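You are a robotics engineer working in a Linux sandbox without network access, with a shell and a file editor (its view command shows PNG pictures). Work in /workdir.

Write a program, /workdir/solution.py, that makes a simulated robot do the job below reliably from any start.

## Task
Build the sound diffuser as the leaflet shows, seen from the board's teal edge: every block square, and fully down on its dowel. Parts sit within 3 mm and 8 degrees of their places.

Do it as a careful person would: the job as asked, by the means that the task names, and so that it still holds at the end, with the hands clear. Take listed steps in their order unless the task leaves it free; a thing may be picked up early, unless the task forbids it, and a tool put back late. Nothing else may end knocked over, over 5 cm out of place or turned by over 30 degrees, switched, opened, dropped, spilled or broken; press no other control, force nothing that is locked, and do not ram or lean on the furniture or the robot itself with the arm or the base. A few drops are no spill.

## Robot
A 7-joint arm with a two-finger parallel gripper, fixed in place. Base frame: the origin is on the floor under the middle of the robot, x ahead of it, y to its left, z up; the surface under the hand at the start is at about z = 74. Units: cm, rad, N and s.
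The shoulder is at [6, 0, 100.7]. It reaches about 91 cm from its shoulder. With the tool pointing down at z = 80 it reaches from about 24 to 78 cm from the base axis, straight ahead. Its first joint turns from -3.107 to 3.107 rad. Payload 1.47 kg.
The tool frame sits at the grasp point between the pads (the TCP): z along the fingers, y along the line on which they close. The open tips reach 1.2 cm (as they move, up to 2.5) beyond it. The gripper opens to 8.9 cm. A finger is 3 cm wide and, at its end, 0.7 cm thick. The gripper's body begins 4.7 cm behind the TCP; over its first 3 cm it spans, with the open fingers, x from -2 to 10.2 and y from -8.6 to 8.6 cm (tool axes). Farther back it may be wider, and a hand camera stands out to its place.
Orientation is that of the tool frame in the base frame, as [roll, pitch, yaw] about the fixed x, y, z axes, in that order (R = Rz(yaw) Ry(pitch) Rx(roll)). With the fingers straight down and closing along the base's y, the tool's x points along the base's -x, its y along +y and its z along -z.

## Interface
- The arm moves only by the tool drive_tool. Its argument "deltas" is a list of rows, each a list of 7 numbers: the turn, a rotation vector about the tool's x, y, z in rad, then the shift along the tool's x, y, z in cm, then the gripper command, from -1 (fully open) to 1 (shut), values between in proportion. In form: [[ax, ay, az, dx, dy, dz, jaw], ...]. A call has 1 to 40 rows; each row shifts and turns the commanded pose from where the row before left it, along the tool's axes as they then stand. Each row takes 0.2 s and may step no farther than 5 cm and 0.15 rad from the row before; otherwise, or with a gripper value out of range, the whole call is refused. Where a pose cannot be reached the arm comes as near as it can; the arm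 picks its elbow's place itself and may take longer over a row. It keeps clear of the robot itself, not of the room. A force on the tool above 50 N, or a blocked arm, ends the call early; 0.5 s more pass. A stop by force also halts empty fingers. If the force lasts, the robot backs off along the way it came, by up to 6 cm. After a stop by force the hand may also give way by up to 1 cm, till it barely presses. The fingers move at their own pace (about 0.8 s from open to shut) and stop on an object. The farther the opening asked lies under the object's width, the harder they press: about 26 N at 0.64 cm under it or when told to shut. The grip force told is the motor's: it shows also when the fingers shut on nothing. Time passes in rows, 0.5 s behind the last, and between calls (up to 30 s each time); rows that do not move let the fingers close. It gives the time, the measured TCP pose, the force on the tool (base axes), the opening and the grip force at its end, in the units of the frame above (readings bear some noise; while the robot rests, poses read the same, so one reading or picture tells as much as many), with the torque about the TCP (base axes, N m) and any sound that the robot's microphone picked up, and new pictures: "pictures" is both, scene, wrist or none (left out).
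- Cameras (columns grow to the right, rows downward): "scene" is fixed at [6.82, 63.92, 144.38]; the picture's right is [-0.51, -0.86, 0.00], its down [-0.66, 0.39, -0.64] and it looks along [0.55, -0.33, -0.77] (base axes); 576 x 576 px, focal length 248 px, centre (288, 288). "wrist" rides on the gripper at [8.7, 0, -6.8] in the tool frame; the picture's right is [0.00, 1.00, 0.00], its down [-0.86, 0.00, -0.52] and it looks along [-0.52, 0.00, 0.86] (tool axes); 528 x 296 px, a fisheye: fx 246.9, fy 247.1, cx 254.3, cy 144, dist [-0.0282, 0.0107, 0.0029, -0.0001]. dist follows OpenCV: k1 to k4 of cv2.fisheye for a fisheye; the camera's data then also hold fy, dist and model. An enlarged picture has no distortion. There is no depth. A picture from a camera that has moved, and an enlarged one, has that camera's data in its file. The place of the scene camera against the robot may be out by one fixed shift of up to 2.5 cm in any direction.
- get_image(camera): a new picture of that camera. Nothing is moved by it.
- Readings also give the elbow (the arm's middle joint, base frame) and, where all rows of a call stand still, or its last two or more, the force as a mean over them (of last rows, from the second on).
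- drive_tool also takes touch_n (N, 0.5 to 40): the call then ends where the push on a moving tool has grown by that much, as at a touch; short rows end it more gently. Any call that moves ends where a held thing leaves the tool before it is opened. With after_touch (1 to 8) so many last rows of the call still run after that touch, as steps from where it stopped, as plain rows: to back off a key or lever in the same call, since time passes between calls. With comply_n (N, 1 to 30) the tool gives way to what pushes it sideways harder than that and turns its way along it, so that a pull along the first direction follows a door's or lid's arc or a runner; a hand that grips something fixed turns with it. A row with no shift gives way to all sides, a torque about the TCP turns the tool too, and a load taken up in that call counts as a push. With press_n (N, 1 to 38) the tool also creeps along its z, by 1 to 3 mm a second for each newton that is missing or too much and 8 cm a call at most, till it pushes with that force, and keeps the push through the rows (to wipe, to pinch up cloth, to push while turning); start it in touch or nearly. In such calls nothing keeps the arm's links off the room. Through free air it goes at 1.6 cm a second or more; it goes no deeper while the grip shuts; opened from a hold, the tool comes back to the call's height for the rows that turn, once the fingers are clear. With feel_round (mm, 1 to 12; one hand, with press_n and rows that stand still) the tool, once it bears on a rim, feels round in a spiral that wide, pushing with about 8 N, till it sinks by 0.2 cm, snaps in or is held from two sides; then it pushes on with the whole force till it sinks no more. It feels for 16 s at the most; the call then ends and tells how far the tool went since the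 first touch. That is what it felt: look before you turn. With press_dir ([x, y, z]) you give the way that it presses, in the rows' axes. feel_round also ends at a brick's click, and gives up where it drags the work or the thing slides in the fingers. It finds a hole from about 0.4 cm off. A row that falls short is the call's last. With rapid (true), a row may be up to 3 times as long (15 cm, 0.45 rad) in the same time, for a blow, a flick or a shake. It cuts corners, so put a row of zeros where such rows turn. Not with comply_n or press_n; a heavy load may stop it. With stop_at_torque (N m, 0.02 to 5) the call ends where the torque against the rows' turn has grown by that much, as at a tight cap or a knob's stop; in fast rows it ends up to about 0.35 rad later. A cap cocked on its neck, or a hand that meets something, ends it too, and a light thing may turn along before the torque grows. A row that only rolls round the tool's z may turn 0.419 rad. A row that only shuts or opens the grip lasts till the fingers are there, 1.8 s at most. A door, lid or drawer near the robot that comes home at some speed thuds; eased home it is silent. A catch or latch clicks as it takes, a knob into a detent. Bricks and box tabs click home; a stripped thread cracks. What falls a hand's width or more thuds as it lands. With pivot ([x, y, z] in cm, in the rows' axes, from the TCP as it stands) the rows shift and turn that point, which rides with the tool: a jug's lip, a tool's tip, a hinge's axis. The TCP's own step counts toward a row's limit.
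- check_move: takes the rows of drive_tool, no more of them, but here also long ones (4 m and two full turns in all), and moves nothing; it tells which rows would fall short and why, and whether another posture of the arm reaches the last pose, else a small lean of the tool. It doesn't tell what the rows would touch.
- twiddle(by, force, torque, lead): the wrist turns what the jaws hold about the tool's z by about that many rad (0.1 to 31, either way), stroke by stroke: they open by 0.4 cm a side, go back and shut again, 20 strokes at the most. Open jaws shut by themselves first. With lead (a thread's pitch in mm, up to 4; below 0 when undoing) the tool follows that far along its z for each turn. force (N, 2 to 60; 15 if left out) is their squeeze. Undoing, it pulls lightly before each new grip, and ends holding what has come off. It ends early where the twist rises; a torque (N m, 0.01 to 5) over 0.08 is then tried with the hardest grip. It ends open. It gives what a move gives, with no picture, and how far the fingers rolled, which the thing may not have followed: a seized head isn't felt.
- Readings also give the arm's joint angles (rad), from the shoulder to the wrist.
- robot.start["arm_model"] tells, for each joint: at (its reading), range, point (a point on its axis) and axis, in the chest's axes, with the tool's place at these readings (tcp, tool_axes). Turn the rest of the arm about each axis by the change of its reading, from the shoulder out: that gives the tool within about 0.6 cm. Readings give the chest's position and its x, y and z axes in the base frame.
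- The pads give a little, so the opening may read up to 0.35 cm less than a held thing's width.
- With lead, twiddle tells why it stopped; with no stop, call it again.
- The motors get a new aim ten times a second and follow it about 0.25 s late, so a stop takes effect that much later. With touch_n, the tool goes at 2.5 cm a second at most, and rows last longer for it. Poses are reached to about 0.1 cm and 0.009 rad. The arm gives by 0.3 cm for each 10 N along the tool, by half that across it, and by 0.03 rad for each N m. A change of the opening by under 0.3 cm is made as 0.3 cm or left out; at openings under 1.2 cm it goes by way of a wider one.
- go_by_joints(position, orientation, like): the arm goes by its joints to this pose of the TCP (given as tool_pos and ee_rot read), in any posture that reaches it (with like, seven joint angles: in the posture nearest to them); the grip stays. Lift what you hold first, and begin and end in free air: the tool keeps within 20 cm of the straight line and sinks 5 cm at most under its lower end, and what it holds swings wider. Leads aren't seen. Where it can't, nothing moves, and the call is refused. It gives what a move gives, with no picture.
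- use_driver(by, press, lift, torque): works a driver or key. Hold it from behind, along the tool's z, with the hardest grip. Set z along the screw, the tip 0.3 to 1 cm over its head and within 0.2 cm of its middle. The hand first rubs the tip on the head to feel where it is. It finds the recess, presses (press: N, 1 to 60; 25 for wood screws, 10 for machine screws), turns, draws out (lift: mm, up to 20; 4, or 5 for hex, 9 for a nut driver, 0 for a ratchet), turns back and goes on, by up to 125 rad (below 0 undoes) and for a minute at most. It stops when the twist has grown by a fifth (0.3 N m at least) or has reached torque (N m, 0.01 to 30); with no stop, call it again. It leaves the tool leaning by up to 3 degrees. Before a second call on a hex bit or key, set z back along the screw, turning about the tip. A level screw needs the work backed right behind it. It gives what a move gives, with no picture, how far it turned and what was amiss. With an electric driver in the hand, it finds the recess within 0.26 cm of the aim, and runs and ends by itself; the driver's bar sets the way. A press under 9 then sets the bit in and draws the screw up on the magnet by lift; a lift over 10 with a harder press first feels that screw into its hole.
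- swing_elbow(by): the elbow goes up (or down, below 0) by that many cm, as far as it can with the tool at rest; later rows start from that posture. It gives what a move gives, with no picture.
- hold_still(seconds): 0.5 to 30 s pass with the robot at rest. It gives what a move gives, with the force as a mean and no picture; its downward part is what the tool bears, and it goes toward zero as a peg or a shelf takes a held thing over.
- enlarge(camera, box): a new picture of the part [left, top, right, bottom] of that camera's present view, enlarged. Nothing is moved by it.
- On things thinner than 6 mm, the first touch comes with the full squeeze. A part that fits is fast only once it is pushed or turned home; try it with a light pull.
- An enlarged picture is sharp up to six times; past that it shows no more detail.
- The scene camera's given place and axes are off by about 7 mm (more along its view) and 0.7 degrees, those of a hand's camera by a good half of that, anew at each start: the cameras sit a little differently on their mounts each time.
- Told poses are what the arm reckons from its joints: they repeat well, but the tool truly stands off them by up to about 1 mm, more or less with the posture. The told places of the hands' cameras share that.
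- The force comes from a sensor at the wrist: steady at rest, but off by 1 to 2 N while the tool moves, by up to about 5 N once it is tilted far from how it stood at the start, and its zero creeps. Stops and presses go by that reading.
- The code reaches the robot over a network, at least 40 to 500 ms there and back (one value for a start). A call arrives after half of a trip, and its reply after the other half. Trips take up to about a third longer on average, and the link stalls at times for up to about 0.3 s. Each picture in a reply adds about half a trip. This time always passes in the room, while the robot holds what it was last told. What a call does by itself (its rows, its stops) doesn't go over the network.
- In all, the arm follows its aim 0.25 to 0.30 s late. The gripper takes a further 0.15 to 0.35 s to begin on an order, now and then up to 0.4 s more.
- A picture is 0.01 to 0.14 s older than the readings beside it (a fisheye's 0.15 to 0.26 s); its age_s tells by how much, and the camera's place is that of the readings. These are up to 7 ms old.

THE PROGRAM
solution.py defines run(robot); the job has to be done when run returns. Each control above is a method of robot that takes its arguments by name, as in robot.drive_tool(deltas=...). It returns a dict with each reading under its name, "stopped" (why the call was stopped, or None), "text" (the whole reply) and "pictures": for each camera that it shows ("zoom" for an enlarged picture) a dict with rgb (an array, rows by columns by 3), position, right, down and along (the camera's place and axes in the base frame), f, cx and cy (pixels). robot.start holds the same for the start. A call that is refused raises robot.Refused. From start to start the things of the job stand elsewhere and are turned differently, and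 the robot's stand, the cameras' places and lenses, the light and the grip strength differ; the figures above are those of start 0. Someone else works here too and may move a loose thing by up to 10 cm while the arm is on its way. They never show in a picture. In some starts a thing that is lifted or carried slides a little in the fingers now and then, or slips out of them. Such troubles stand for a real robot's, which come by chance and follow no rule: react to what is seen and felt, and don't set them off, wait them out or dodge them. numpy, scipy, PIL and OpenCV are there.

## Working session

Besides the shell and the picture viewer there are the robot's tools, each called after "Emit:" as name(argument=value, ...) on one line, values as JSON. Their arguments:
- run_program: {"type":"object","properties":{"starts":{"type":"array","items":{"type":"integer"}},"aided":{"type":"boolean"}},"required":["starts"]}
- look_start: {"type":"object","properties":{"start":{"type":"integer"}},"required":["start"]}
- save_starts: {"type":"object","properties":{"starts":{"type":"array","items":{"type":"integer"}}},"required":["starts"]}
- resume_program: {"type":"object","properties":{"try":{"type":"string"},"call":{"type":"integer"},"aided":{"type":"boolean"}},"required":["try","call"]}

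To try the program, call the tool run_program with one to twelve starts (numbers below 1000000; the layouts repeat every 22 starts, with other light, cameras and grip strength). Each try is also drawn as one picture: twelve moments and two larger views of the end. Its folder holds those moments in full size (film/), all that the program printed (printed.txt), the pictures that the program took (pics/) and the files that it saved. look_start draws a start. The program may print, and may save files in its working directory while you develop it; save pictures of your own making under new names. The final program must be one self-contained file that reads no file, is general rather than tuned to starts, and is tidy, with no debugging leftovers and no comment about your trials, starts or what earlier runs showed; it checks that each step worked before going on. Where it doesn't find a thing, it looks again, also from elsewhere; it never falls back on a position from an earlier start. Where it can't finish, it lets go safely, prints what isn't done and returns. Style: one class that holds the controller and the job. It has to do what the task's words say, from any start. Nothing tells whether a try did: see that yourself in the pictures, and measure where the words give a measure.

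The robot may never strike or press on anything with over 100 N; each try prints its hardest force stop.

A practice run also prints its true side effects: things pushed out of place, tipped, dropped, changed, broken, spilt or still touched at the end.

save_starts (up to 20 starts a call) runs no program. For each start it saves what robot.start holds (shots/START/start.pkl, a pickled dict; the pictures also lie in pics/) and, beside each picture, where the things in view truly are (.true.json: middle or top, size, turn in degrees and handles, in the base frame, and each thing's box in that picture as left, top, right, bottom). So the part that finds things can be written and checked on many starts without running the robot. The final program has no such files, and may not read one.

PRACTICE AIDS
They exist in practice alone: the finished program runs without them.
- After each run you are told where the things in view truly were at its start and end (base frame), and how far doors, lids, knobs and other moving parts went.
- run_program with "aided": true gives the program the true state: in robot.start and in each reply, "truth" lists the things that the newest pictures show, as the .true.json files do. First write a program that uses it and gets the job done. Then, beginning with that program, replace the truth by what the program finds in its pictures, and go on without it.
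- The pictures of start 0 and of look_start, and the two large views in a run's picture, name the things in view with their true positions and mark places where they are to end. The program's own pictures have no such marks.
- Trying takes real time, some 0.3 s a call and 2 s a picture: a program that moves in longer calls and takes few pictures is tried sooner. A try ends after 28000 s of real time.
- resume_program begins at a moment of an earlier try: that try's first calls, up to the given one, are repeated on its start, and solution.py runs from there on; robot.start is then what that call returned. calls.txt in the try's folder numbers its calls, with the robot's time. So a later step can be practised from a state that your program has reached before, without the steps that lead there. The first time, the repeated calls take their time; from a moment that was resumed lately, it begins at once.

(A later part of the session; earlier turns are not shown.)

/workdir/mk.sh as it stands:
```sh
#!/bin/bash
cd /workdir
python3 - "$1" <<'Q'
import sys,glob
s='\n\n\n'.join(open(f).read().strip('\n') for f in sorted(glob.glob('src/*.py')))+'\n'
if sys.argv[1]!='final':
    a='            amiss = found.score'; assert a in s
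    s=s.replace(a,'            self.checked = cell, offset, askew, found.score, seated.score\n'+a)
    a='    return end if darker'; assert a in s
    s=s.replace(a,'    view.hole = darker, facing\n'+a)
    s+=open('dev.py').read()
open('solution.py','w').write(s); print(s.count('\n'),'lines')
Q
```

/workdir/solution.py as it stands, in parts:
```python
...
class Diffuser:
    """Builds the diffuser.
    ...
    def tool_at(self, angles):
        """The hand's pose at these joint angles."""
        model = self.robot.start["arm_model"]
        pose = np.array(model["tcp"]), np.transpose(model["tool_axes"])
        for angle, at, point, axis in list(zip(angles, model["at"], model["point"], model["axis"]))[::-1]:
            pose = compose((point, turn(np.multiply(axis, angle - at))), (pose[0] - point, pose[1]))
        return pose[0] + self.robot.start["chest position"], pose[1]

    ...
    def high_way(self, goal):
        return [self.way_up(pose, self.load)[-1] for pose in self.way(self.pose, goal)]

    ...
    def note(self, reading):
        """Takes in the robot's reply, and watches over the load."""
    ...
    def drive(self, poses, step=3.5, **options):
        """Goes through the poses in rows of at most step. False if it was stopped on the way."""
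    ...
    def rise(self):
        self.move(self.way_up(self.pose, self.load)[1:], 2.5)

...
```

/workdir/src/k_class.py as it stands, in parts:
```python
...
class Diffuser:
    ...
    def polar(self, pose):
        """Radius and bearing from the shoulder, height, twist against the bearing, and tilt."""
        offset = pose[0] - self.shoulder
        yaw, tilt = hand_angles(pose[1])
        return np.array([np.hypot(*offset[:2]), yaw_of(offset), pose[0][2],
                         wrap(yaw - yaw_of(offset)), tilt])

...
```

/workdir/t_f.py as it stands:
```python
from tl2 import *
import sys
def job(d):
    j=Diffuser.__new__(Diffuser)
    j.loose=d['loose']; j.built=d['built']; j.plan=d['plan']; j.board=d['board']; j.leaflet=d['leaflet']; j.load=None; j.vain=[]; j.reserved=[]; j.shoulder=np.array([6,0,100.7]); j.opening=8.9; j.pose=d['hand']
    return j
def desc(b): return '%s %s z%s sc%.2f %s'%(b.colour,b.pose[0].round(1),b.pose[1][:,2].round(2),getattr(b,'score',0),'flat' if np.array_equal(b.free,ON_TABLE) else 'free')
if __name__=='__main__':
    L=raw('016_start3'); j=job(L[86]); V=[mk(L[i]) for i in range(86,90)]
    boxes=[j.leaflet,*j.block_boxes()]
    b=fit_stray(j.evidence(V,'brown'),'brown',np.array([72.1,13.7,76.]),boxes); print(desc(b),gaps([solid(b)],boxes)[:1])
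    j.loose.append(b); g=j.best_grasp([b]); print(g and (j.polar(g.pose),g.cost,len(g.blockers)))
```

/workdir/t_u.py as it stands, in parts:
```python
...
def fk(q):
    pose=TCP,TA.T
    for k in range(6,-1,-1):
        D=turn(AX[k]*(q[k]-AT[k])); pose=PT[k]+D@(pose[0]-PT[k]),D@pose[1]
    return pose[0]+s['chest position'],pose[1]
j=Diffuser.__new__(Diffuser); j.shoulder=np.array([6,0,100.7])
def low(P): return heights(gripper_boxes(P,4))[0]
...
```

```bash
cd /workdir && sed -n 1,420p src/k_class.py
```

```text
# ---------------------------------------------------------------- the controller and the job

class Diffuser:
    """Builds the diffuser.

    A step that goes amiss raises InterruptedError, after which everything is looked at anew.
    RuntimeError means that the job can't be finished.
    """

    def __init__(self, robot):
        self.robot = robot
        self.plan = {}  # the colour that belongs on each cell
        self.built = {}  # the block that stands on each cell
        self.amiss = {}  # for each of these, whether it seems to sit wrong but can't be got at
        self.loose = []  # the other blocks whose places are known
        self.load = None  # the block in the hand, with its pose in the tool's frame
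        self.board = self.leaflet = None
        self.bare = None  # the outline of the part of the table that holds only the kit
        self.surveys = 0
        self.reserved = []  # the room that a grasp needs for which blocks are being moved
        self.aim, self.vain = None, []  # the hand's pose at the table, and those that went amiss
        self.reading = self.pose = None
        self.note(robot.start)
        self.opening = FULL_OPENING
        self.shoulder = np.add(robot.start["chest position"], robot.start["arm_model"]["point"][1])
        picture = robot.start["pictures"]["wrist"]
        self.camera = local(self.pose, picture["position"])
        self.sight = picture["along"] @ self.pose[1]
        self.mount = np.zeros(6)  # the error in the wrist camera's given pose
        self.white = None

    # ------------------------------------------------------------ the arm's reach

    def polar(self, pose):
        """Radius and bearing from the shoulder, height, twist against the bearing, and tilt."""
        offset = pose[0] - self.shoulder
        yaw, tilt = hand_angles(pose[1])
        return np.array([np.hypot(*offset[:2]), yaw_of(offset), pose[0][2],
                         wrap(yaw - yaw_of(offset)), tilt])

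    def posed(self, radius, bearing, z, twist=0.0, tilt=0.0):
        position = self.shoulder + radius * heading(bearing)
        return np.array([*position[:2], z]), hand_axes(bearing + twist, tilt)

    def tool_at(self, angles):
        """The hand's pose at these joint angles."""
        model = self.robot.start["arm_model"]
        pose = np.array(model["tcp"]), np.transpose(model["tool_axes"])
        for angle, at, point, axis in list(zip(angles, model["at"], model["point"], model["axis"]))[::-1]:
            pose = compose((point, turn(np.multiply(axis, angle - at))), (pose[0] - point, pose[1]))
        return pose[0] + self.robot.start["chest position"], pose[1]

    def wrist(self, pose):
        """Where the forearm ends."""
        flange = pose[0] - HAND_LENGTH * pose[1][:, 2]
        inward = ((self.shoulder - flange) * [1, 1, 0]) @ pose[1]
        return flange + WRIST_OFFSET * (pose[1] @ unit(inward * [1, 1, 0]))

    def overreach(self, pose):
        return np.linalg.norm(self.wrist(pose) - self.shoulder) - ARM_REACH

    def reachable(self, pose):
        return (self.overreach(pose) < 0.1 and abs(self.polar(pose)[3]) < TWIST_LIMIT
                and apart(pose[0] - HAND_LENGTH * pose[1][:, 2], self.shoulder) > LEAST_REACH)

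    def unsteadiness(self, pose, rise=0.0):
        """Above 0 where, within this rise, the arm sways: upper arm upright and wrist straight."""
        upright = self.shoulder + UPPER_ARM * UP + ELBOW_OFFSET * unit(pose[1][:, 2] * [1, 1, 0])
        offset = upright - place(pose, STRAIGHT_ELBOW)
        return max(10 - np.linalg.norm(offset - np.clip(offset[2], 0, rise) * UP), 0)

    def drawn_in(self, pose):
        """The pose, drawn toward the shoulder as far as the arm's reach asks."""
        for _ in range(3):
            inward = unit((self.shoulder - pose[0]) * [1, 1, 0])
            pose = pose[0] + inward * max(self.overreach(pose), 0), pose[1]
        return pose

    # ------------------------------------------------------------ clearance

    def hand_boxes(self, pose, opening, load=None):
        wrist = self.wrist(pose)
        along = unit(self.shoulder - wrist)
        across = unit(np.cross(UP, along))
        forearm = wrist, np.column_stack([along, across, np.cross(along, across)])
        boxes = [boxed(forearm, np.array([-5.0, -7, -5.5]), np.array([25.0, 7, 5.5]))]
        if load:
            boxes.append((compose(pose, load.pose), half_size(load.colour)))
        return boxes + gripper_boxes(pose, opening)

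    def board_boxes(self):
        """The board, the brackets at its corners and the dowels that are still bare."""
        low = np.array([-BOARD_HALF, BOARD_NEAR, -BOARD_THICK])
        high = np.array([BOARD_HALF, BOARD_FAR, 0.0])
        bounds = [(low, high)]
        for corner in box_corners(low, high)[::2]:
            middle = corner - np.sign(corner) * [1.0, 1.0, 0.0]
            bounds.append((middle - [2.6, 2.6, 0.0], middle + [2.6, 2.6, BOARD_THICK]))
        for middle in map(cell_centre, self.plan.keys() - self.built.keys()):
            bounds.append((middle - DOWEL_RADIUS, middle + [DOWEL_RADIUS, DOWEL_RADIUS, DOWEL_HEIGHT]))
        return [boxed(self.board, low, high) for low, high in bounds]

    def load_box(self, hand):
        """A box that holds the load with some room to spare."""
        return compose(hand, self.load.pose), half_size(self.load.colour) + 0.3

    def block_boxes(self, but=None):
        return [solid(block) for block in [*self.loose, *self.built.values()] if block is not but]

    def fixed_boxes(self):
        return [self.leaflet, *map(solid, self.built.values()), *self.board_boxes()]

    def room(self, poses, opening, load, boxes):
        """How far each of the boxes stays from the hand and its load at these poses."""
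        return gaps([box for pose in poses for box in self.hand_boxes(pose, opening, load)], boxes)

    def on_bare_table(self, point, margin=2.0):
        return cv2.pointPolygonTest(self.bare, point[:2].tolist(), True) > -margin

    # ------------------------------------------------------------ paths

    def column(self, pose, z):
        """Poses from this one up to a height, in the plane of the fingers and within reach."""
        across, rise = pose[1][:, 1], max(z - pose[0][2], 0)
        up = UP - across * across[2]
        return [self.drawn_in((pose[0] + up * part / up[2], pose[1]))
                for part in np.linspace(0, rise, int(rise / 2) + 2)]

    def way_up(self, pose, load=None):
        """Poses from this one up to where the hand and its load pass over all blocks."""
        top = max(CRUISE_Z, heights([TABLE, *self.block_boxes()])[1] + 1.6)
        return self.column(pose, pose[0][2] + top - heights(self.hand_boxes(pose, SIDE, load))[0])

    def arc(self, start, end):
        """Poses from one to the other, round the shoulder."""
        start, end = self.polar(start), self.polar(end)
        radius, bearing, z, twist, tilt = end - start
        length = np.linalg.norm([radius, bearing * max(start[0], end[0]), z])
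        count = int(max(length / 3.3, np.hypot(bearing + twist, tilt) / 0.13)) + 1
        return [self.drawn_in(self.posed(*between))
                for between in np.linspace(start, end, count + 1)[1:]]

    def way(self, start, goal):
        """Poses from start to goal, swinging inward where the leaflet is in the way."""
        for radius in (None, 60, 54, 48, 42, 36):
            inner = [self.posed(min(radius, own), *rest)
                     for own, *rest in map(self.polar, (start, goal)) if radius]
            stops = [start, *inner, goal]
            path = [pose for pair in zip(stops, stops[1:]) for pose in self.arc(*pair)]
            if self.leaflet is None:
                break
            room = [self.room([pose], self.opening, self.load, [self.leaflet])[0] for pose in path]
            if min(room) >= min(3.0, room[0] - 0.2, room[-1] - 0.2):
                break
        return path[:-1] + [self.drawn_in(goal)]

    def high_way(self, goal):
        return [self.way_up(pose, self.load)[-1] for pose in self.way(self.pose, goal)]

    def home(self):
        """The nearest pose that is well clear of everything."""
        return self.posed(48, self.polar(self.pose)[1], 106, 0, 0.2)

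    # ------------------------------------------------------------ moving

    def note(self, reading):
        """Takes in the robot's reply, and watches over the load."""
        self.reading = reading
        self.pose = (np.array(reading["tool_pos"], float),
                     Rotation.from_euler("xyz", reading["ee_rot"]).as_matrix())
        if self.load and reading["width"] < min(HEIGHT.values()) - 0.5:
            self.load = None
            raise InterruptedError("a block slipped out of the fingers")
        return reading

    def rest(self):
        """Waits till the arm stands still."""
        for _ in range(5):
            before = self.pose[0]
            self.note(self.robot.hold_still(seconds=0.6))
            if np.linalg.norm(self.pose[0] - before) < 0.3:
                return
        raise InterruptedError("the arm does not come to rest")

    def drive(self, poses, step=3.5, **options):
        """Goes through the poses in rows of at most step. False if it was stopped on the way."""
        rows = []
        for before, after in zip([self.pose] + poses, poses):
            shift, axes = compose(invert(before), after)
            swing = Rotation.from_matrix(axes).as_rotvec()
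            count = int(max(np.linalg.norm(shift) / step, np.linalg.norm(swing) / 0.14)) + 1
            rows += [np.r_[swing, shift @ turn(swing * k / count)] / count for k in range(count)]
        jaw = float(np.clip(1 - 2 * self.opening / FULL_OPENING, -1, 1))
        rows = [row.tolist() + [jaw] for row in rows + [np.zeros(6)] * 2]
        for first in range(0, len(rows), 40):
            if self.note(self.robot.drive_tool(deltas=rows[first:first + 40], **options))["stopped"]:
                self.rest()
                return False
        return True

    def move(self, poses, step=3.5, **options):
        """Goes through the poses, where nothing should be in the way."""
        if not self.drive(poses, step, **options):
            raise InterruptedError("the hand met something")
        if np.linalg.norm(self.pose[0] - poses[-1][0]) > 2.0:
            self.by_joints(self.pose, self.reading["joint angles"])  # takes back what was asked
            raise InterruptedError("the arm fell short of a pose")

    def by_joints(self, pose, like):
        angles = Rotation.from_matrix(pose[1]).as_euler("xyz")
        self.note(self.robot.go_by_joints(position=pose[0].tolist(), orientation=angles.tolist(),
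                                          like=[float(angle) for angle in like]))

    def lower(self, by, step, force):
        """Goes straight down. False if it touched something."""
        return self.drive([(self.pose[0] - by * UP, self.pose[1])], step, touch_n=force)

    def set_fingers(self, opening):
        self.opening = opening
        self.drive([self.pose])

    def rise(self):
        self.move(self.way_up(self.pose, self.load)[1:], 2.5)

    def travel(self, goal):
        """Goes to a pose above all blocks; unfolds the arm first if it has rolled far round."""
        upper_arm, forearm = np.abs(self.reading["joint angles"])[[2, 4]]
        if upper_arm > 0.9 or forearm > 1.7:
            self.go_home()
        self.move(self.high_way(goal))

    def carry(self, goal):
        """Takes the load to above a pose, rising only as the things on the way ask."""
        if self.missing() or not self.on_bare_table(self.pose[0]):
            self.rise()
        boxes, path = [TABLE, *self.board_boxes(), *self.block_boxes()], [self.pose]
        for position, axes in self.way(self.pose, goal):
            for lift in np.arange(0, 30, 0.7):
                up = self.column(path[-1], path[-1][0][2] + lift)
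                ahead = self.drawn_in((np.array([*position[:2], up[-1][0][2]]), axes))
                if self.room([up[-1], ahead], self.reading["width"], self.load, boxes).min() > CARRY_GAP:
                    break
            path += [*(up[1:] if lift else []), ahead]
        self.move(path[1:], 2.0)

    def unfold(self):
        """Takes up the posture for the whole job: elbow up, with the camera facing outward."""
        home, posture = self.home(), [self.polar(self.pose)[1], -0.2, 0, 1.8, 0, 1.2, 0]
        try:
            self.by_joints(home, posture)
        except self.robot.Refused:  # the hand would swing too wide in one go
            for angles in np.linspace(self.reading["joint angles"], posture, 6)[1:]:
                position, axes = self.tool_at(angles)
                with suppress(self.robot.Refused):
                    self.by_joints((position + max(home[0][2] - position[2], 0) * UP, axes), angles)

    def go_home(self):
        self.drive(self.high_way(self.home()))
        self.unfold()

    # ------------------------------------------------------------ looking

    def look(self, box=None):
        """A view from the wrist camera: all of it, or a part of it enlarged."""
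        self.rest()
        if box is None:
            picture = self.robot.get_image(camera="wrist")["pictures"]["wrist"]
        else:
            picture = self.robot.enlarge(camera="wrist", box=list(box))["pictures"]["zoom"]
        axes = np.column_stack([picture["right"], picture["down"], picture["along"]])
        view = SimpleNamespace(
            rgb=picture["rgb"], hand=self.pose, dist=picture.get("dist"),
            told=(place(self.pose, self.camera), Rotation.from_matrix(axes).as_matrix()),
            focal=np.array([picture["f"], picture.get("fy", picture["f"])]),
            centre=np.array([picture["cx"], picture["cy"]]) - 0.5)
        view.pose = camera_pose(view, self.mount)
        view.white = guess_white(view.rgb) if self.white is None else self.white
        view.smooth = cv2.GaussianBlur(view.rgb.astype(np.float32), (0, 0), 0.7)
        view.relief = (2 * np.sqrt((view.smooth + 4) / (view.white + 4))).astype(np.float32)
        view.colours = colour_maps(view.smooth, view.white)
        view.usable = usable_pixels(view, self.reading["width"])
        return view

    def look_from(self, pose, box=None):
        """A view of the room, without the part that the load hides."""
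        self.travel(pose)
        view = self.look(box)
        if self.load:
            view.usable *= depth_map(view, [self.load_box(view.hand)]) > 99
        return view

    def look_round(self, point):
        """Close views of a point from above and from several sides."""
        bearing, views = yaw_of(point - self.shoulder), []
        lens = self.camera + (30 if self.on_bare_table(point) else 40) * self.sight
        for twist, tilt in ((0, 0.5), (0, 0.95), (0, 0.1), (1.3, 0.1), (-1.3, 0.1)):
            axes = hand_axes(bearing + twist, tilt)
            pose = self.drawn_in((point - axes @ lens, axes))
            room = self.room([pose], FULL_OPENING, self.load, [self.leaflet])
            if self.reachable(pose) and not self.unsteadiness(pose) and room > 1.5:
                views.append(self.look_from(pose, WIDE))
        return views

    def find_board(self):
        first = self.polar(self.pose)[1]
        for bearing, radius in itertools.product((first / 2, 0.0, 1.0, -0.8), (46, 54)):
            view = self.look_from(self.posed(radius, bearing, 108, 0, 0.6))
            self.board = spot_board(view, view.pose[0])
            if self.board and self.measure_board():
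                return
        raise RuntimeError("the board was not found")

    def measure_board(self):
        """Looks at the board from all round, which also tells how the camera sits on the hand."""
        radius, bearing, *_ = self.polar(self.board)
        self.white = guess_white(self.look_from(self.posed(radius - 6, bearing, 108, 0, 0.85), WIDE).rgb)
        views = []
        for twist, z, tilt, outward in ((0, 100, 0.5, -3), (2.5, 100, 0, 4), (1.57, 100, 0.4, -2),
                                        (1.57, 91, 0, 1), (0, 91, 0, 0), (-1.57, 91, 0, 1),
                                        (-2.5, 100, 0, 4), (0, 100, 0, 2)):
            position = self.board[0] + outward * heading(bearing + twist)
            pose = np.array([*position[:2], z]), hand_axes(bearing + twist, tilt)
            views.append(self.look_from(pose, WIDE))
        mount, board, error = calibrate(views, self.board)
        if error < 1.0:
            self.mount, self.board = mount, board
        return error < 1.0

    def follow_board(self, view):
        """Corrects the board's pose, as it has some play in its brackets."""
        boxes = [solid(block) for block in self.loose]
        if self.load:
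            boxes.append(self.load_box(view.hand))
        self.board = fit_board(view, self.board, list(self.built.values()), boxes)
        for cell, block in self.built.items():
            block.pose = self.seat(cell)

    def read_leaflet(self):
        """Reads the plan until two places of view agree on it."""
        radius, bearing, *_ = self.polar(self.board)
        panels = []
        for (z, twist), aside in itertools.product(((108, 0.0), (112, -0.4), (112, 0.4), (104, 0.0)),
                                                   (-0.3, -0.55, 0.0, 0.3)):
            pose = self.posed(radius - 6, bearing + aside, z, twist - 0.7 * aside, 0.9)
            panel = read_panel(self.look_from(pose, WIDE))
            if panel:
                panels.append(panel)
                agreeing = [other for other in panels if other.plan == panel.plan]
                if np.linalg.norm(agreeing[0].eye - panel.eye) > 8:
                    self.plan, self.leaflet = panel.plan, leaflet_box(agreeing)
                    return
        raise RuntimeError("the leaflet could not be read")

    # ------------------------------------------------------------ keeping track of the blocks

    def missing(self):
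        """The colours of the blocks whose places aren't known."""
        blocks = [*self.loose, *self.built.values(), *([self.load] if self.load else [])]
        lacking = Counter(self.plan.values()) - Counter(block.colour for block in blocks)
        return list(lacking.elements())

    def could_hold_block(self, point):
        return (18 < apart(point, self.shoulder) < 92 and (self.bare is None or self.on_bare_table(point, 28))
                and gaps([((point, np.eye(3)), np.zeros(3))], [self.leaflet]) > 0)

    def could_hold_standing(self, point):
        beside_board = np.abs(local(self.board, point)[:2]) > [BOARD_HALF + 0.5, BOARD_FAR + 0.5]
        return beside_board.any() and self.could_hold_block(point)

    def over_board(self, block):
        """Whether a block is in the way of those that belong on the board."""
        extent = np.array([COLUMNS * PITCH / 2, ROWS * PITCH / 2, 20])
        return gaps([solid(block)], [(self.board, extent)])[0] < 0.1

    def survey(self):
        """Looks over the whole table, from other places each time, and finds all loose blocks."""
        self.set_fingers(self.opening if self.load else FULL_OPENING)
        bearing = self.polar(self.board)[1] + 0.22 * np.sin(2.1 * self.surveys)
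        self.surveys += 1
        poses = [self.posed(50, bearing + aside, 108, 0, 0.7) for aside in (-0.75, -0.25, 0.25, 0.75)]
        poses += [self.posed(42, bearing + aside, 104, 0, 0.2) for aside in (0.9, 0.3, -0.3, -0.9)]
        views, ground = [self.look_from(pose) for pose in poses], table_map(self.board[0], 66, 0.4)
        if self.bare is None:
            self.loose = standing_blocks(views, ground, self.could_hold_standing, [self.leaflet])
            corners = place(self.board, box_corners([-BOARD_HALF, BOARD_NEAR, 0], [BOARD_HALF, BOARD_FAR, 0]))
            points = np.float32([*corners, *(block.pose[0] for block in self.loose)])
            self.bare = cv2.convexHull(points[:, :2].copy())
        else:
            self.loose = [block for block in self.loose
                          if self.still_there(block, best_views(views, block.pose[0], 3))]
        for colour in self.missing():
            self.find_stray(views, colour, ground)

    def evidence(self, views, colour):
        blocks = [*self.loose, *self.built.values()]
        alike = [self.leaflet, *(solid(block) for block in blocks if block.colour == colour)]
        others = [solid(block) for block in blocks if block.colour != colour]
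        (alike if colour == "tan" else others).append(self.board_boxes()[0])
        return [with_evidence(view, colour, alike, others) for view in views]

    def find_stray(self, views, colour, ground):
        """Looks for a block that may lie anywhere and anyhow, and goes for a close look at it."""
        views, boxes = self.evidence(views, colour), [self.leaflet, *self.block_boxes()]
        guesses = [fit_stray(best_views(views, spot, 4), colour, spot, boxes)
                   for spot in stray_spots(views, colour, ground, self.could_hold_block)]
        for guess in sorted(guesses, key=lambda guess: -guess.score)[:3]:
            close = self.look_round(guess.pose[0]) if guess.score > SURE / 2 else []
            if close:
                block = fit_stray(self.evidence(close, colour), colour, guess.pose[0], boxes)
                if block.score > SURE and gaps([solid(block)], self.block_boxes()).min() > -0.8:
                    self.loose.append(block)
                    return

    def still_there(self, block, views):
        """Refines a loose block's pose. False if it has gone."""
        boxes = [self.leaflet, *self.block_boxes(block)]
        found = fit_block(views, block.colour, block.pose, block.free, (0.6, 0.3, 0.15), boxes)
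        if confirmed(found):
            block.pose = found.pose
        return confirmed(found)
```

```bash
cd /workdir && sed -n 420,806p src/k_class.py
```

```text
        return confirmed(found)

    def inspect(self, views, cells):
        """Takes those of these blocks out of the built ones that are turned, not down or gone."""
        for cell in cells:
            block = self.built.pop(cell)
            colour, boxes = block.colour, self.block_boxes()
            seated = fit_block(views, colour, block.pose, ON_DOWEL, (0.15, 0.15), boxes)
            others = [fit_block(views, colour, self.seat(cell, yaw, lift), ON_DOWEL, (0.5, 0.3, 0.15), boxes)
                      for yaw, lift in ((0, 0), (0, 1), (0.35, 0), (-0.35, 0), (0.78, 0))]
            found = max([seated, *others], key=lambda fit: fit.score + 0.2 * (fit is seated))
            if found.score < SURE / 2 and not self.load:
                raise InterruptedError(f"a {colour} block is not on its dowel")
            offset, axes = compose(invert(block.pose), found.pose)
            askew = abs(wrap(yaw_of(axes[:, 0]), np.pi / 2))
            amiss = found.score > 0.65 and (askew > 0.085 or np.abs(offset).max() > 0.45)
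            if amiss and self.best_grasp([found]):
                self.loose.append(found)
            else:
                self.built[cell] = block
                self.amiss[cell] = amiss

    def measure_load(self, view):
        """Finds how the block sits in the fingers. False if the view doesn't tell."""
        x, y, z = view.hand[1].T
        free = np.array([[*x, 0, 0, 0], [*z, 0, 0, 0], [0, 0, 0, *y]])
        colour, before = self.load.colour, compose(view.hand, self.load.pose)
        slides = [[0, 0, 0], [0, 0.8, 0], [0, 0, 0.2], [0, 0, -0.2], [0.8, 0, 0], [-0.8, 0, 0]]
        slides += [[*(along * self.load.pose[1][::2, 2]), 0] for along in (-1.6, 1.6, -3.2, 3.2)]
        fits = []
        for slide in slides:
            fits.append(fit_block([view], colour, nudge(before, slide @ free), free, (0.6, 0.3, 0.15)))
            if fits[-1].edges > SURE_BY_EDGES:
                break
        found = max(fits, key=lambda fit: fit.edges)
        if not confirmed(found):
            return False
        corners = box_corners(-half_size(colour), half_size(colour))
        if np.linalg.norm(place(found.pose, corners) - place(before, corners), axis=1).max() < 0.28:
            # It hasn't slid, so its height in the fingers is known better than it is seen.
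            found = fit_block([view], colour, before, free[:1], (0.3, 0.15))
        self.load.pose = compose(invert(view.hand), found.pose)
        return True

    # ------------------------------------------------------------ choosing a grasp

    def landing(self, load):
        """The best way to set a load down on one of its faces.

        Gives the hand's tilt and height, by how much it would then lean too far or come too near
        the table, and how often the block has to be taken again till it is on its dowel.
        """
        position, axes = load.pose
        options = []
        for axis, sign in itertools.product(range(3), (1, -1)):
            up = sign * axes[:, axis]
            tilt = np.arctan2(up[0], -up[2])
            if abs(up[1]) < 0.5:
                z = TABLE_Z + half_size(load.colour)[axis] - position @ up
                gap = heights(gripper_boxes((z * UP, hand_axes(0, tilt)), SIDE))[0] - TABLE_Z
                awkward = max(LEAST_TILT - tilt - 0.1, tilt - MOST_TILT - 0.1, 0.4 - gap, 0)
                takes = 2 - round(axes[:, 2] @ up) * load.known
                options.append(SimpleNamespace(tilt=tilt, z=z, takes=takes, awkward=awkward))
        return min(options, key=lambda way: 100 * way.awkward + way.takes + 0.1 * abs(way.tilt))

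    def awkwardness(self, pose):
        """A cost for a pose at the table: for lean, twist and sway, and for having failed before."""
        _, _, _, twist, tilt = np.abs(self.polar(pose))
        failures = sum(apart(pose[0], position) < 3 and np.abs(pose[1] - axes).max() < 0.25
                       for position, axes in self.vain)
        return (3 * tilt + (0.3 + tilt) * twist + 6 * abs(pose[1][2, 1])
                + 1.5 * self.unsteadiness(pose, 20) + 8 * failures)

    def grasps(self, block, skews):
        """The ways to take a block that the arm can reach, each with its cost."""
        (middle, axes), half = block.pose, half_size(block.colour)
        upright = axes[2, 2] > 0.99
        tilts = [0.0, 0.15, 0.3, 0.45, 0.6, 0.75, 0.9] + ([] if upright else [MOST_TILT, LEAST_TILT])
        depths = {2.0: 0} if upright else {2.0: 0, 3.0: -1, 1.2: 3}  # of the tips, with their costs
        offsets = [(0, 0), (0.7, 0), (-0.7, 0)]  # across the block, and along its z
        if not upright:
            offsets += [(1.4, 0), (-1.4, 0), (0, 0.6 * half[2]), (0, -0.6 * half[2])]
        for axis, sign in itertools.product(range(3), (1, -1)):
            across, width = sign * axes[:, axis], 2 * half[axis]
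            if abs(across[2]) > 0.72 or width > FULL_OPENING - 1:
                continue
            forward = unit(np.cross(UP, across))
            up = np.cross(across, forward)
            misfits = [skew * UP for skew in skews]  # the closing fingers square the block
            if abs(across[2]) > 0.1 and 0 in skews:
                misfits.append(np.arcsin(across[2]) * forward)
            for tilt, depth, (aside, along) in itertools.product(tilts, depths, offsets):
                rising, inside = up @ axes + 1e-9, along * UP
                top = place(block.pose, inside) + up * ((half - np.sign(rising) * inside) / abs(rising)).min()
                tip = tip_reach(width) * np.cos(tilt) + 1.5 * abs(np.sin(tilt))
                offset = (tip - depth) * up + (aside - 1.3 * np.sin(tilt)) * forward
                hand = np.column_stack([forward, across, -up]) @ turn([0, tilt, 0])
                load = new_block(block.colour, compose(invert((top + offset, hand)), block.pose),
                                 known=block.known)
                landing = self.landing(load)
                takes = 0 if ready(load) else landing.takes
                for misfit in misfits if not landing.awkward else ():
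                    pose, angle = (top + turn(misfit) @ offset, turn(misfit) @ hand), np.linalg.norm(misfit)
                    if self.reachable(pose):
                        cost = (12 * takes + 150 * (takes >= block.takes) + self.awkwardness(pose)
                                + 8 * angle + 8 * (angle > 0.5) + 2 * abs(aside) + abs(along)
                                + depths[depth] + 5 * (axis == 2))
                        yield SimpleNamespace(block=block, pose=pose, load=load, takes=takes, cost=cost,
                                              width=width / np.cos(angle) + 3 * np.tan(angle))

    def with_room(self, grasp):
        """The grasp with each opening that leaves room, and the loose blocks that are in its way."""
        others = [other for other in self.loose if other is not grasp.block]
        boxes = [*map(solid, others), *self.fixed_boxes(), TABLE]
        way = self.way_up(grasp.pose, grasp.load)
        swept = [(compose(step, grasp.load.pose), half_size(grasp.block.colour))
                 for step in way if apart(step[0], grasp.pose[0]) > 0.1]
        for play in (2.2, 1.2):
            opening = min(grasp.width + play, FULL_OPENING)
            hand = [box for step in way[::3] for box in self.hand_boxes(step, opening)]
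            room = gaps(swept + hand + gripper_boxes(grasp.pose, grasp.width), boxes)
            if opening > grasp.width + 1 and room[len(others):].min() > 0.2:
                blockers = [other for other, gap in zip(others, room) if gap < 0.45]
                cost = grasp.cost + 100 * len(blockers) + 0.6 * (2.2 - play) + max(2 - room[:-1].min(), 0)
                yield SimpleNamespace(**{**vars(grasp), "cost": cost}, opening=opening, blockers=blockers)

    def best_grasp(self, blocks):
        """The best grasp of any of these blocks, or None."""
        best = None
        for skews in ([0.0], [-0.6, -0.4, -0.2, 0.2, 0.4, 0.6]):
            grasps = [grasp for block in blocks for grasp in self.grasps(block, skews)]
            for grasp in sorted(grasps, key=lambda grasp: grasp.cost):
                if best and grasp.cost > best.cost:
                    break
                best = min([*self.with_room(grasp), best], key=lambda way: way.cost if way else np.inf)
            if best and not best.blockers:
                break
        return best

    def choose(self, blocks):
        """A grasp of one of these blocks, or else of a block that is in their way."""
        self.reserved = []
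        for _ in range(5):
            grasp = self.best_grasp(blocks)
            if grasp is None:
                break
            if not grasp.blockers:
                return grasp
            self.reserved += self.hand_boxes(grasp.pose, grasp.opening)
            blocks = grasp.blockers
        raise InterruptedError(f"a {blocks[0].colour} block can't be got at")

    # ------------------------------------------------------------ picking up and setting down

    def approach(self, grasp):
        """Comes down on a block, looking at it twice. False if it isn't the way up that was thought."""
        block, views = grasp.block, []
        hold = compose(invert(block.pose), grasp.pose)
        self.opening, self.aim = grasp.opening, grasp.pose
        self.travel(self.way_up(grasp.pose)[-1])
        for above in (heights([solid(block)])[1] + 1.0 - heights(gripper_boxes(grasp.pose, SIDE))[0], 0):
            views.append(self.look(WIDE))
            if not self.still_there(block, views[-1:] if block.free is ON_TABLE else views):
                self.loose, self.aim = [other for other in self.loose if other is not block], None
                raise InterruptedError("a block is not where it was")
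            end, shown = hole_end(views[-1], block, self.block_boxes(block))
            if shown > block.shown:
                block.shown = shown
                if end > 0 or not block.known:
                    block.pose, block.known = overturned(block.pose) if end > 0 else block.pose, True
                    return False
            self.aim = compose(block.pose, hold)
            way = self.column(self.column(self.aim, self.aim[0][2] + above)[-1], self.pose[0][2])
            self.move(way[::-1], 2.5, touch_n=5)
        return True

    def pick(self, grasp):
        """Takes a block, unless the look at it shows that another grasp is needed."""
        if not self.approach(grasp):
            return self.rise()
        self.set_fingers(0.0)
        width = 2 * np.abs(grasp.load.pose[1][1]) @ half_size(grasp.block.colour)
        if not width - 0.4 < self.reading["width"] < min(width + 1.0, grasp.opening - 0.4):
            self.set_fingers(grasp.opening)
            raise InterruptedError("the fingers missed a block")
        self.loose = [other for other in self.loose if other is not grasp.block]
        shift, axes = compose(invert(self.pose), self.aim)
        pitch = Rotation.from_matrix(axes).as_rotvec() * [0, 1, 0]
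        self.load, self.aim = grasp.load, None
        self.load.pose = compose((shift * [1, 0, 1], turn(pitch)), self.load.pose)

    def let_go(self):
        self.load = None
        self.set_fingers(max(RELEASE_OPENING, self.reading["width"] + 1.2))
        self.rise()

    def free_spot(self):
        """The load as it would lie on a bare place, from where it can be taken further."""
        landing, boxes = self.landing(self.load), [*map(solid, self.loose), *self.fixed_boxes()]
        bearing, options = self.polar(self.board)[1], []
        for radius, aside in itertools.product(range(36, 70, 4), np.arange(-1.0, 1.01, 0.08)):
            for twist in (0.0, -0.7, 0.7, -1.4, 1.4, -2.1, 2.1):
                pose = self.posed(radius, bearing + aside, landing.z, twist, landing.tilt)
                if not (self.on_bare_table(pose[0]) and self.reachable(pose)):
                    continue
                block = new_block(self.load.colour, compose(pose, self.load.pose), takes=landing.takes)
                round_it = gaps([solid(block)], boxes + self.reserved).min()
                room = self.room([pose], self.reading["width"] + 2, None, boxes).min() if round_it > 2 else 0
                if room > 1:
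                    cost = apart(pose[0], self.pose[0]) / 15 + self.awkwardness(pose)
                    options.append((cost - min(round_it, 8) - min(room, 3), block))
        if not options:
            raise RuntimeError("there is no bare place to set a block down")
        tried = []
        for _, block in sorted(options, key=lambda option: option[0]):
            if len(tried) < 10 and all(apart(block.pose[0], other.pose[0]) > 5 for other in tried):
                grasp = self.best_grasp([block])
                if grasp and grasp.takes < block.takes and not grasp.blockers:
                    return block
                tried.append(block)
        return tried[0]

    def park(self):
        """Sets the load down on the table, nearer to upright if the grasp allows it."""
        block = self.free_spot()
        block.known, self.aim = self.load.known, compose(block.pose, invert(self.load.pose))
        self.carry(self.aim)
        self.measure_load(self.look(WIDE))
        position, axes = compose(block.pose, invert(self.load.pose))
        if self.drive(self.column((position + UP, axes), self.pose[0][2])[::-1], 2.0, touch_n=5):
            self.lower(2.0, 0.25, 5)
        if self.pose[0][2] > position[2] + 1.5:
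            raise InterruptedError("the place for a block wasn't bare")
        self.loose.append(block)
        self.aim = None
        self.let_go()

    # ------------------------------------------------------------ placing

    def seat(self, cell, yaw=0.0, lift=0.0):
        """The pose of the block that belongs on a cell."""
        middle = cell_centre(cell) + (HEIGHT[self.plan[cell]] / 2 + lift) * UP
        return compose(self.board, (middle, spin(yaw)))

    def placing(self, cell):
        """How to turn the load on a cell so that the hand has most room; None if it has none."""
        boxes, options = [*self.block_boxes(), self.leaflet], []
        for yaw in np.arange(4) * np.pi / 2:
            pose = compose(self.seat(cell, yaw), invert(self.load.pose))
            room = self.room([pose], RELEASE_OPENING, None, boxes)
            if self.reachable(pose) and room[len(self.loose):].min() > 0.1:
                options.append((abs(self.polar(pose)[3]) - 4 * room[:len(self.loose)].min(initial=1.5), yaw))
        return min(options)[1] if options else None

    def foot(self):
        """The middle of the load's underside, in the board's frame."""
        return local(self.board, place(compose(self.pose, self.load.pose), -half_size(self.load.colour) * UP))

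    def line_up(self, cell):
        """Brings the load's foot over a cell."""
        for _ in range(4):
            self.rest()
            error = (cell_centre(cell) - self.foot()) * [1, 1, 0]
            if np.linalg.norm(error) < 0.06:
                break
            self.drive([(self.pose[0] + self.board[1] @ error, self.pose[1])])

    def insert(self, cell):
        """Lowers the load between its neighbours onto its dowel. False if it won't go down."""
        self.line_up(cell)
        if not self.lower(self.foot()[2] - DOWEL_HEIGHT - 0.4, 0.4, 5):
            return False
        self.line_up(cell)
        self.lower(self.foot()[2] + 0.6, 0.2, 10)
        for options in ({}, {"feel_round": 3}):
            if self.foot()[2] > SEATED:
                self.drive([self.pose] * 3, press_n=10, **options)
        if self.foot()[2] > SEATED:
            return False
        self.drive([self.pose] * 2, press_n=12, comply_n=2)
        return True

    def set_on(self, cell):
        """Seats the load on a cell, lets go and looks whether it sits right."""
        for _ in range(3):
            yaw = self.placing(cell)
            if yaw is None:
                break
            self.carry(compose(self.seat(cell, yaw), invert(self.load.pose)))
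            view = self.look(WIDE)
            if not self.measure_load(view) or self.placing(cell) is None:
                break
            self.follow_board(view)
            goal = compose(self.seat(cell, yaw), invert(self.load.pose))
            self.move(self.column(goal, self.pose[0][2])[-1:])
            if self.insert(cell):
                self.built[cell] = new_block(self.load.colour, self.seat(cell))
                self.let_go()
                view = self.look(WIDE)
                self.follow_board(view)
                return self.inspect([view], [cell])
        self.park()
        raise InterruptedError("a block would not go onto its dowel")

    # ------------------------------------------------------------ the job

    def open_cells(self):
        """The cells that are still to be filled, in the leaflet's order."""
        cells = self.plan.keys() - self.built.keys()
        return sorted(cells, key=lambda cell: (HEIGHT[self.plan[cell]], -cell[1], cell[0]))

    def work_toward(self, cell):
        """Moves one block: onto the cell if it can, else out of the way or nearer to upright."""
        colour = self.plan[cell]
        if not self.load:
            wanted = ([block for block in self.loose if self.over_board(block)]
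                      or [block for block in self.loose if block.colour == colour])
            if not wanted:
                raise InterruptedError(f"a {colour} block can't be found")
            self.pick(self.choose(wanted))
        if self.load:
            if self.load.colour == colour and ready(self.load) and not any(map(self.over_board, self.loose)):
                self.set_on(cell)
            else:
                self.park()

    def review(self):
        """Looks anew at the loose blocks and at those that are built."""
        if self.aim:
            self.vain.append(self.aim)
        self.aim = None
        self.rise()
        self.go_home()
        self.survey()
        if self.built:
            self.inspect(self.look_round(self.board[0] + 4 * UP), list(self.built))

    def build(self):
        self.unfold()
        self.find_board()
        self.read_leaflet()
        self.survey()
        mishap, most, moves, setbacks = None, 0, 0, 0
        while moves < 24 and setbacks < 7:
            try:
                if mishap:
                    self.review()
                    mishap = None
                if self.open_cells():
                    self.work_toward(self.open_cells()[0])
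                else:
                    self.inspect(self.look_round(self.board[0] + 4 * UP), list(self.built))
                    if any(self.amiss.values()):
                        raise RuntimeError("a block seems to sit wrong and can't be got at")
                    if not self.open_cells():
                        return
            except (InterruptedError, self.robot.Refused) as error:
                mishap, setbacks = error, setbacks + 1
                print(f"Looking again: {error}.")
            moves += 1
            if len(self.built) > most:
                most, moves, setbacks = len(self.built), 0, 0
        raise RuntimeError(mishap or "a block can't be brought to its place")

    def withdraw(self):
        """Sets down what the hand holds, and takes the hand clear."""
        if self.load:
            self.park()
        self.rise()
        self.travel(self.home())

    def run(self):
        troubles = (RuntimeError, InterruptedError, self.robot.Refused)
        try:
            self.build()
            print("The diffuser is built.")
        except troubles as error:
            left = [self.plan[cell] for cell in self.open_cells()] if self.plan else ["all"]
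            print(f"Not finished: {error}. Blocks still to be set: {', '.join(left) or 'none'}.")
        try:
            self.withdraw()
        except troubles as error:
            print(f"The hand could not be taken clear: {error}.")


def run(robot):
    Diffuser(robot).run()
```

```bash
cd /workdir && cat src/a_head.py && cat t_u.py t_u2.py && tail -40 solution.py && ls runs | tail -30
```

```text
"""Builds the sound diffuser: reads the leaflet, then sets each block on its dowel, lowest first.

Lengths are in cm and angles in rad, in the robot's base frame unless said otherwise.
A pose is a pair (position, rotation matrix).
"""
import itertools
from collections import Counter
from contextlib import suppress
from types import SimpleNamespace

import cv2
import numpy as np
from scipy.optimize import least_squares
from scipy.spatial.transform import Rotation

# The kit. The board's frame lies on its top, amid the dowels; y points away from the teal edge.
HEIGHT = {"blue": 2.54, "red": 5.08, "brown": 7.62, "tan": 10.16}  # in the order of the steps
SIDE, BEVEL = 4.0, 0.1
COLUMNS, ROWS, PITCH = 5, 4, 4.15
BOARD_HALF, BOARD_FAR, BOARD_NEAR, TEAL_INNER = 11.6, 9.58, -9.67, -8.73
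BOARD_THICK, DOWEL_HEIGHT, DOWEL_RADIUS = 1.5, 1.2, 0.4
LEAFLET_EXTENT = np.array([[-2.82, -0.55, -1.5], [0.7, 2.0, 0.03]])  # in widths of its plan

# The robot and its table.
TABLE_Z = 74.0
TABLE = (np.array([0.0, 0.0, TABLE_Z - 5]), np.eye(3)), np.array([200.0, 200.0, 5.0])
UP = np.array([0.0, 0.0, 1.0])
FULL_OPENING = 8.9
ARM_REACH, HAND_LENGTH, WRIST_OFFSET = 64.3, 24.7, 7.6  # shoulder to wrist, and on to the TCP
LEAST_REACH = 20.0  # nearer to the shoulder's axis, the wrist would meet the stand
STRAIGHT_ELBOW = np.array([-8.5, 0.0, -59.6])  # in the tool's frame, with the wrist straight
UPPER_ARM, ELBOW_OFFSET = 29.3, 5.2
TWIST_LIMIT = 2.6  # of the hand, against the arm's bearing
HAND_BOXES = np.array([  # palm, body, plug box, camera and its stalk, in the tool's frame
    [[-2.2, -4.8, -8.0], [2.2, 4.8, -4.7]], [[-4.2, -5.2, -30.0], [4.2, 5.2, -7.7]],
    [[-6.3, -2.4, -15.0], [-3.0, 2.4, -9.2]], [[7.0, -1.6, -9.8], [11.0, 1.6, -5.2]],
    [[3.0, -1.0, -15.0], [10.0, 1.0, -8.0]]])

# How the blocks are handled.
CRUISE_Z = TABLE_Z + BOARD_THICK + max(HEIGHT.values()) + 1.6  # the empty hand travels above this
CARRY_GAP = 2.0  # a load is carried this far above the things on its way
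RELEASE_OPENING = 5.2
SEATED = 0.6  # a foot that bears higher than this above the board is caught on its dowel
LEAST_TILT, MOST_TILT = -0.52, 1.05  # of the hand near the table: a quarter turn apart

# How they are looked for.
ANYHOW = np.eye(6)  # the ways in which a thing can move: along x, y, z and round them
ON_TABLE, ON_DOWEL = ANYHOW[[0, 1, 5]], ANYHOW[[0, 1, 2, 5]]
SURE = 0.5  # the share of a block's edges and colour that the pictures have to show
SURE_BY_EDGES = 0.85  # with this share of its edges, a known block needn't show its colour
WIDE = (106, 0, 402, 296)  # the middle of the wrist camera's picture
from t_j import *
TA=np.array(m['tool_axes'])
def fk(q):
    pose=TCP,TA.T
    for k in range(6,-1,-1):
        D=turn(AX[k]*(q[k]-AT[k])); pose=PT[k]+D@(pose[0]-PT[k]),D@pose[1]
    return pose[0]+s['chest position'],pose[1]
j=Diffuser.__new__(Diffuser); j.shoulder=np.array([6,0,100.7])
def low(P): return heights(gripper_boxes(P,4))[0]
if __name__=='__main__':
    print(TA.round(2).tolist(),Rotation.from_euler('xyz',s['ee_rot']).as_matrix().round(2).tolist())
    q0=np.array([-1.497, 0.316, 1.808, 1.808, 2.466, -0.796, -2.557])
    for goal in ([0,0,0,2.0,0,1.0,0],[0,-.2,0,1.8,0,1.2,0]):
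        print(np.array([[*j.polar(fk(q))[[0,1,2,4]],low(fk(q))] for q in np.linspace(q0,goal,7)]).round(1).tolist())
    # postures met at unfold in earlier runs
    Q=[]
    for d in sorted(sum([glob.glob(f'runs/{r}*') for r in ('016','017','018','019','02')],[])):
        try: C=[c for c in pickle.load(open(d+'/calls.pkl','rb')) if 'joint angles' in c]
        except Exception: continue
        Q+=[(a['joint angles'],c['joint angles'],a['n']) for a,c in zip(C,C[1:]) if 'unfold' in c['by']]
    pickle.dump(Q,open('tmp/unf.pkl','wb'))
    print(len(Q),np.median([q[1] for q in Q],0)); F=[q for q in Q if q[2]>2 and (abs(q[0][4])>1.57 or abs(q[0][2])>1.2)]
    for q in F: print(np.round(q[0],1))
from t_u import *
rng=np.random.default_rng(0); H=j.posed(48,0,106,0,0.2); RG=np.array(m['range']); R=[]
for _ in range(400):
    q0=rng.uniform(RG[:,0],RG[:,1]); q3=q0[2]
    def err(q):
        P=fk(q); return np.r_[(P[0]-H[0])/20,Rotation.from_matrix(P[1]@H[1].T).as_rotvec(),.02*(q[2]-q3)]
    r=least_squares(err,q0,bounds=RG.T,max_nfev=60)
    if np.abs(r.fun[:6]).max()>.01: continue
    q=r.x
    # elbow height
    e=PT[3].copy()
    for k in (2,1,0): e=PT[k]+turn(AX[k]*(q[k]-AT[k]))@(e-PT[k])
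    if e[2]<10: continue
    P=[fk(x) for x in np.linspace(q,[0,-.2,0,1.8,0,1.2,0],13)]; pol=np.array([j.polar(p) for p in P])
    R.append((min(map(low,P)),pol[:,0].max(),pol[:,0].min(),np.abs(pol[:,1]).max(),e[2],*q))
R=np.array(sorted(R)); print(len(R)); print(R[:8].round(1)); print(np.percentile(R[:,:4],[0,10,50,90,100],axis=0).round(1))
            moves += 1
            if len(self.built) > most:
                most, moves, setbacks = len(self.built), 0, 0
        raise RuntimeError(mishap or "a block can't be brought to its place")

    def withdraw(self):
        """Sets down what the hand holds, and takes the hand clear."""
        if self.load:
            self.park()
        self.rise()
        self.travel(self.home())

    def run(self):
        troubles = (RuntimeError, InterruptedError, self.robot.Refused)
        try:
            self.build()
            print("The diffuser is built.")
        except troubles as error:
            left = [self.plan[cell] for cell in self.open_cells()] if self.plan else ["all"]
            print(f"Not finished: {error}. Blocks still to be set: {', '.join(left) or 'none'}.")
        try:
            self.withdraw()
        except troubles as error:
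            print(f"The hand could not be taken clear: {error}.")


def run(robot):
    Diffuser(robot).run()
np.set_printoptions(suppress=True,precision=2,linewidth=200)
def run(robot):
    s=robot.start; j=Diffuser.__new__(Diffuser); j.robot=robot; j.load=None; j.shoulder=np.array([6,0,100.7]); j.note(s)
    j.loose=[]; j.built={}; j.leaflet=None; j.opening=0.0
    print(s.get('stopped'),s['contact_force'],j.polar(j.pose),s['joint angles'])
    P=j.tool_at(s['joint angles']); print(P[0]-j.pose[0],np.abs(P[1]-j.pose[1]).max(),np.round(s['arm_model']['at'],2))
    old=j.by_joints
    def bj(p,l):
        try: old(p,l); print(j.polar(j.pose),np.round(j.reading['joint angles'],2),j.reading['stopped'])
        except robot.Refused as e: print('refused'); raise
    j.by_joints=bj
    j.rise(); j.go_home()
022_start128
022_start129
022_start130
022_start131
023_start132
023_start133
023_start134
023_start135
023_start136
023_start137
023_start138
023_start139
023_start140
023_start141
023_start142
023_start143
024_start200
024_start201
024_start202
024_start203
024_start204
024_start205
024_start206
024_start207
024_start208
024_start209
024_start210
024_start211
025_start204
026_start204
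```

```bash
cd /workdir && export OMP_NUM_THREADS=1 && cat runs/026_start204/printed.txt | head -30; cat t_j.py | head -30; python3 - <<'Q'
from t_u import *
np.set_printoptions(suppress=True,precision=2,linewidth=200)
print(np.array(m['range']))
q0=np.array([-1.5,0.32,1.81,1.81,2.47,-0.8,-2.56])
for q in np.linspace(q0,[0.0,-.2,0,1.8,0,1.2,0],11):
    P=fk(q); print(q, j.polar(P), P[1][:,2], round(low(P),1))
Q
```

```text
stopped in row 2: the force on the tool changed by as much as was asked; the commanded pose now lies on the row's line, as far along as the tool got [-0.8, -0.3, 0.6] [68.07 -0.07 81.25 -0.    1.05] [0.391, 0.724, -0.485, 1.784, 2.906, 0.368, -2.604]
[ 0.03 -0.05  0.06] 0.0009336386287977644 [ 1.62 -0.6  -1.02  2.07 -0.51  1.43 -2.38]
refused
[ 62.75  -0.15 112.82  -0.23   0.92] [-0.6   0.46  0.97  1.37  1.98 -0.92 -2.15] None
[ 70.03  -0.07 126.26  -0.05   1.4 ] [-0.5   0.31  0.78  1.46  1.52 -0.4  -1.66] None
refused
refused
refused
from t_f import *
s=pickle.load(open(glob.glob('/workdir/shots/*/start.pkl')[0],'rb')); m=s['arm_model']
AT,PT,AX,TCP=map(np.array,(m['at'],m['point'],m['axis'],m['tcp']))
def jac(q):
    R,t=np.eye(3),np.zeros(3); P=[];A=[]
    for k in range(7):
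        p,a=R@PT[k]+t,R@AX[k]; P.append(p);A.append(a); D=turn(a/np.linalg.norm(a)*(q[k]-AT[k])); R=D@R; t=D@(t-p)+p
    tcp=R@TCP+t
    return np.array([np.r_[np.cross(a,tcp-p)/30,a] for p,a in zip(P,A)]).T
def sv(q): return np.linalg.svd(jac(q),compute_uv=False)[-1]
if __name__=='__main__':
  j=Diffuser.__new__(Diffuser); j.shoulder=np.array([6,0,100.7]); R=[]
  for d in sorted(sum([glob.glob(f'runs/{r}*') for r in sys.argv[1:]],[])):
    C=[c for c in pickle.load(open(d+'/calls.pkl','rb')) if 'joint angles' in c]; last=-9
    for a,c in zip(C,C[1:]):
        q=c['joint angles']
        if c['call']=='hold_still' and c['n']-last>2 and abs(q[5])<.6:
            last=c['n']; P=np.array(c['tool_pos']),Rotation.from_euler('xyz',c['ee_rot']).as_matrix()
            R.append((round(sv(q),3),d[5:].replace('start',''),c['n'],[b for b in c['by'] if b not in('drive','f','move','rest','look','look_from','<listcomp>')][0],round(float(np.linalg.norm(np.subtract(c['tool_pos'],a['tool_pos']))),2),j.polar(P)[[0,2,3,4]].round(1).tolist(),np.round(q[1:6],2).tolist()))
  R.sort()
  for r in R[:16]: print(*r)
  for t in sorted({r[3] for r in R}): print(t,len([r for r in R if r[3]==t]),np.percentile([r[0] for r in R if r[3]==t],[0,10,50]))
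[[-3.05  3.05]
 [-2.02  2.06]
 [-3.05  3.05]
 [-0.05  3.16]
 [-3.05  3.05]
 [-1.66  3.11]
 [-3.05  3.05]]
[-1.5   0.32  1.81  1.81  2.47 -0.8  -2.56] [ 49.81  -0.03 107.89  -0.01   0.69] [ 0.64 -0.02 -0.77] 105.1
[-1.35  0.27  1.63  1.81  2.22 -0.6  -2.3 ] [ 56.23  -0.07 109.85  -0.04   0.91] [ 0.78 -0.08 -0.62] 107.2
[-1.2   0.22  1.45  1.81  1.98 -0.4  -2.05] [ 61.31  -0.06 113.3   -0.01   1.1 ] [ 0.89 -0.05 -0.46] 110.8
[-1.05  0.16  1.27  1.81  1.73 -0.2  -1.79] [ 64.69  -0.02 117.11   0.06   1.23] [ 0.94  0.05 -0.33] 114.2
[-0.9   0.11  1.09  1.81  1.48  0.   -1.54] [ 66.36   0.04 120.21   0.16   1.28] [ 0.94  0.2  -0.28] 116.7
[-0.75  0.06  0.91  1.81  1.24  0.2  -1.28] [ 66.47   0.1  121.86   0.25   1.25] [ 0.88  0.34 -0.32] 118.7
[-0.6   0.01  0.72  1.8   0.99  0.4  -1.02] [ 65.18   0.16 121.92   0.3    1.13] [ 0.8   0.43 -0.42] 119.3
[-0.45 -0.04  0.54  1.8   0.74  0.6  -0.77] [ 62.59   0.18 120.73   0.29   0.95] [ 0.69  0.43 -0.58] 117.8
[-0.3  -0.1   0.36  1.8   0.49  0.8  -0.51] [ 58.83   0.17 118.98   0.23   0.74] [ 0.58  0.35 -0.73] 115.9
[-0.15 -0.15  0.18  1.8   0.25  1.   -0.26] [ 54.2    0.11 117.41   0.12   0.52] [ 0.46  0.2  -0.86] 114.3
[ 0.  -0.2  0.   1.8  0.   1.2  0. ] [ 49.2   -0.   116.5    0.     0.34] [ 0.33 -0.   -0.94] 113.7
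```

```bash
cd /workdir && ./mk.sh final && cat >> solution.py <<'Q'
np.set_printoptions(suppress=True,precision=2,linewidth=200)
def run(robot):
    s=robot.start; j=Diffuser.__new__(Diffuser); j.robot=robot; j.load=None; j.shoulder=np.array([6,0,100.7]); j.note(s)
    j.loose=[]; j.built={}; j.leaflet=None; j.opening=0.0
    old=j.by_joints
    def bj(p,l):
        try: old(p,l); print('ok',np.round(l,2),j.polar(j.pose),np.round(j.reading['joint angles'],2),j.reading['stopped'])
        except robot.Refused as e: print('refused',np.round(l,2),j.polar(p),str(e)[:300]); raise
    j.by_joints=bj
    j.rise(); j.drive(j.high_way(j.home())); print(j.reading['joint angles'])
    home, posture = j.home(), [j.polar(j.pose)[1], -0.2, 0, 1.8, 0, 1.2, 0]
    for angles in np.linspace(j.reading["joint angles"], posture, 9)[1:]:
        with suppress(robot.Refused):
            bj(home,posture); break
        with suppress(robot.Refused):
            bj(j.tool_at(angles),angles)
Q
```

```text
1522 lines
```

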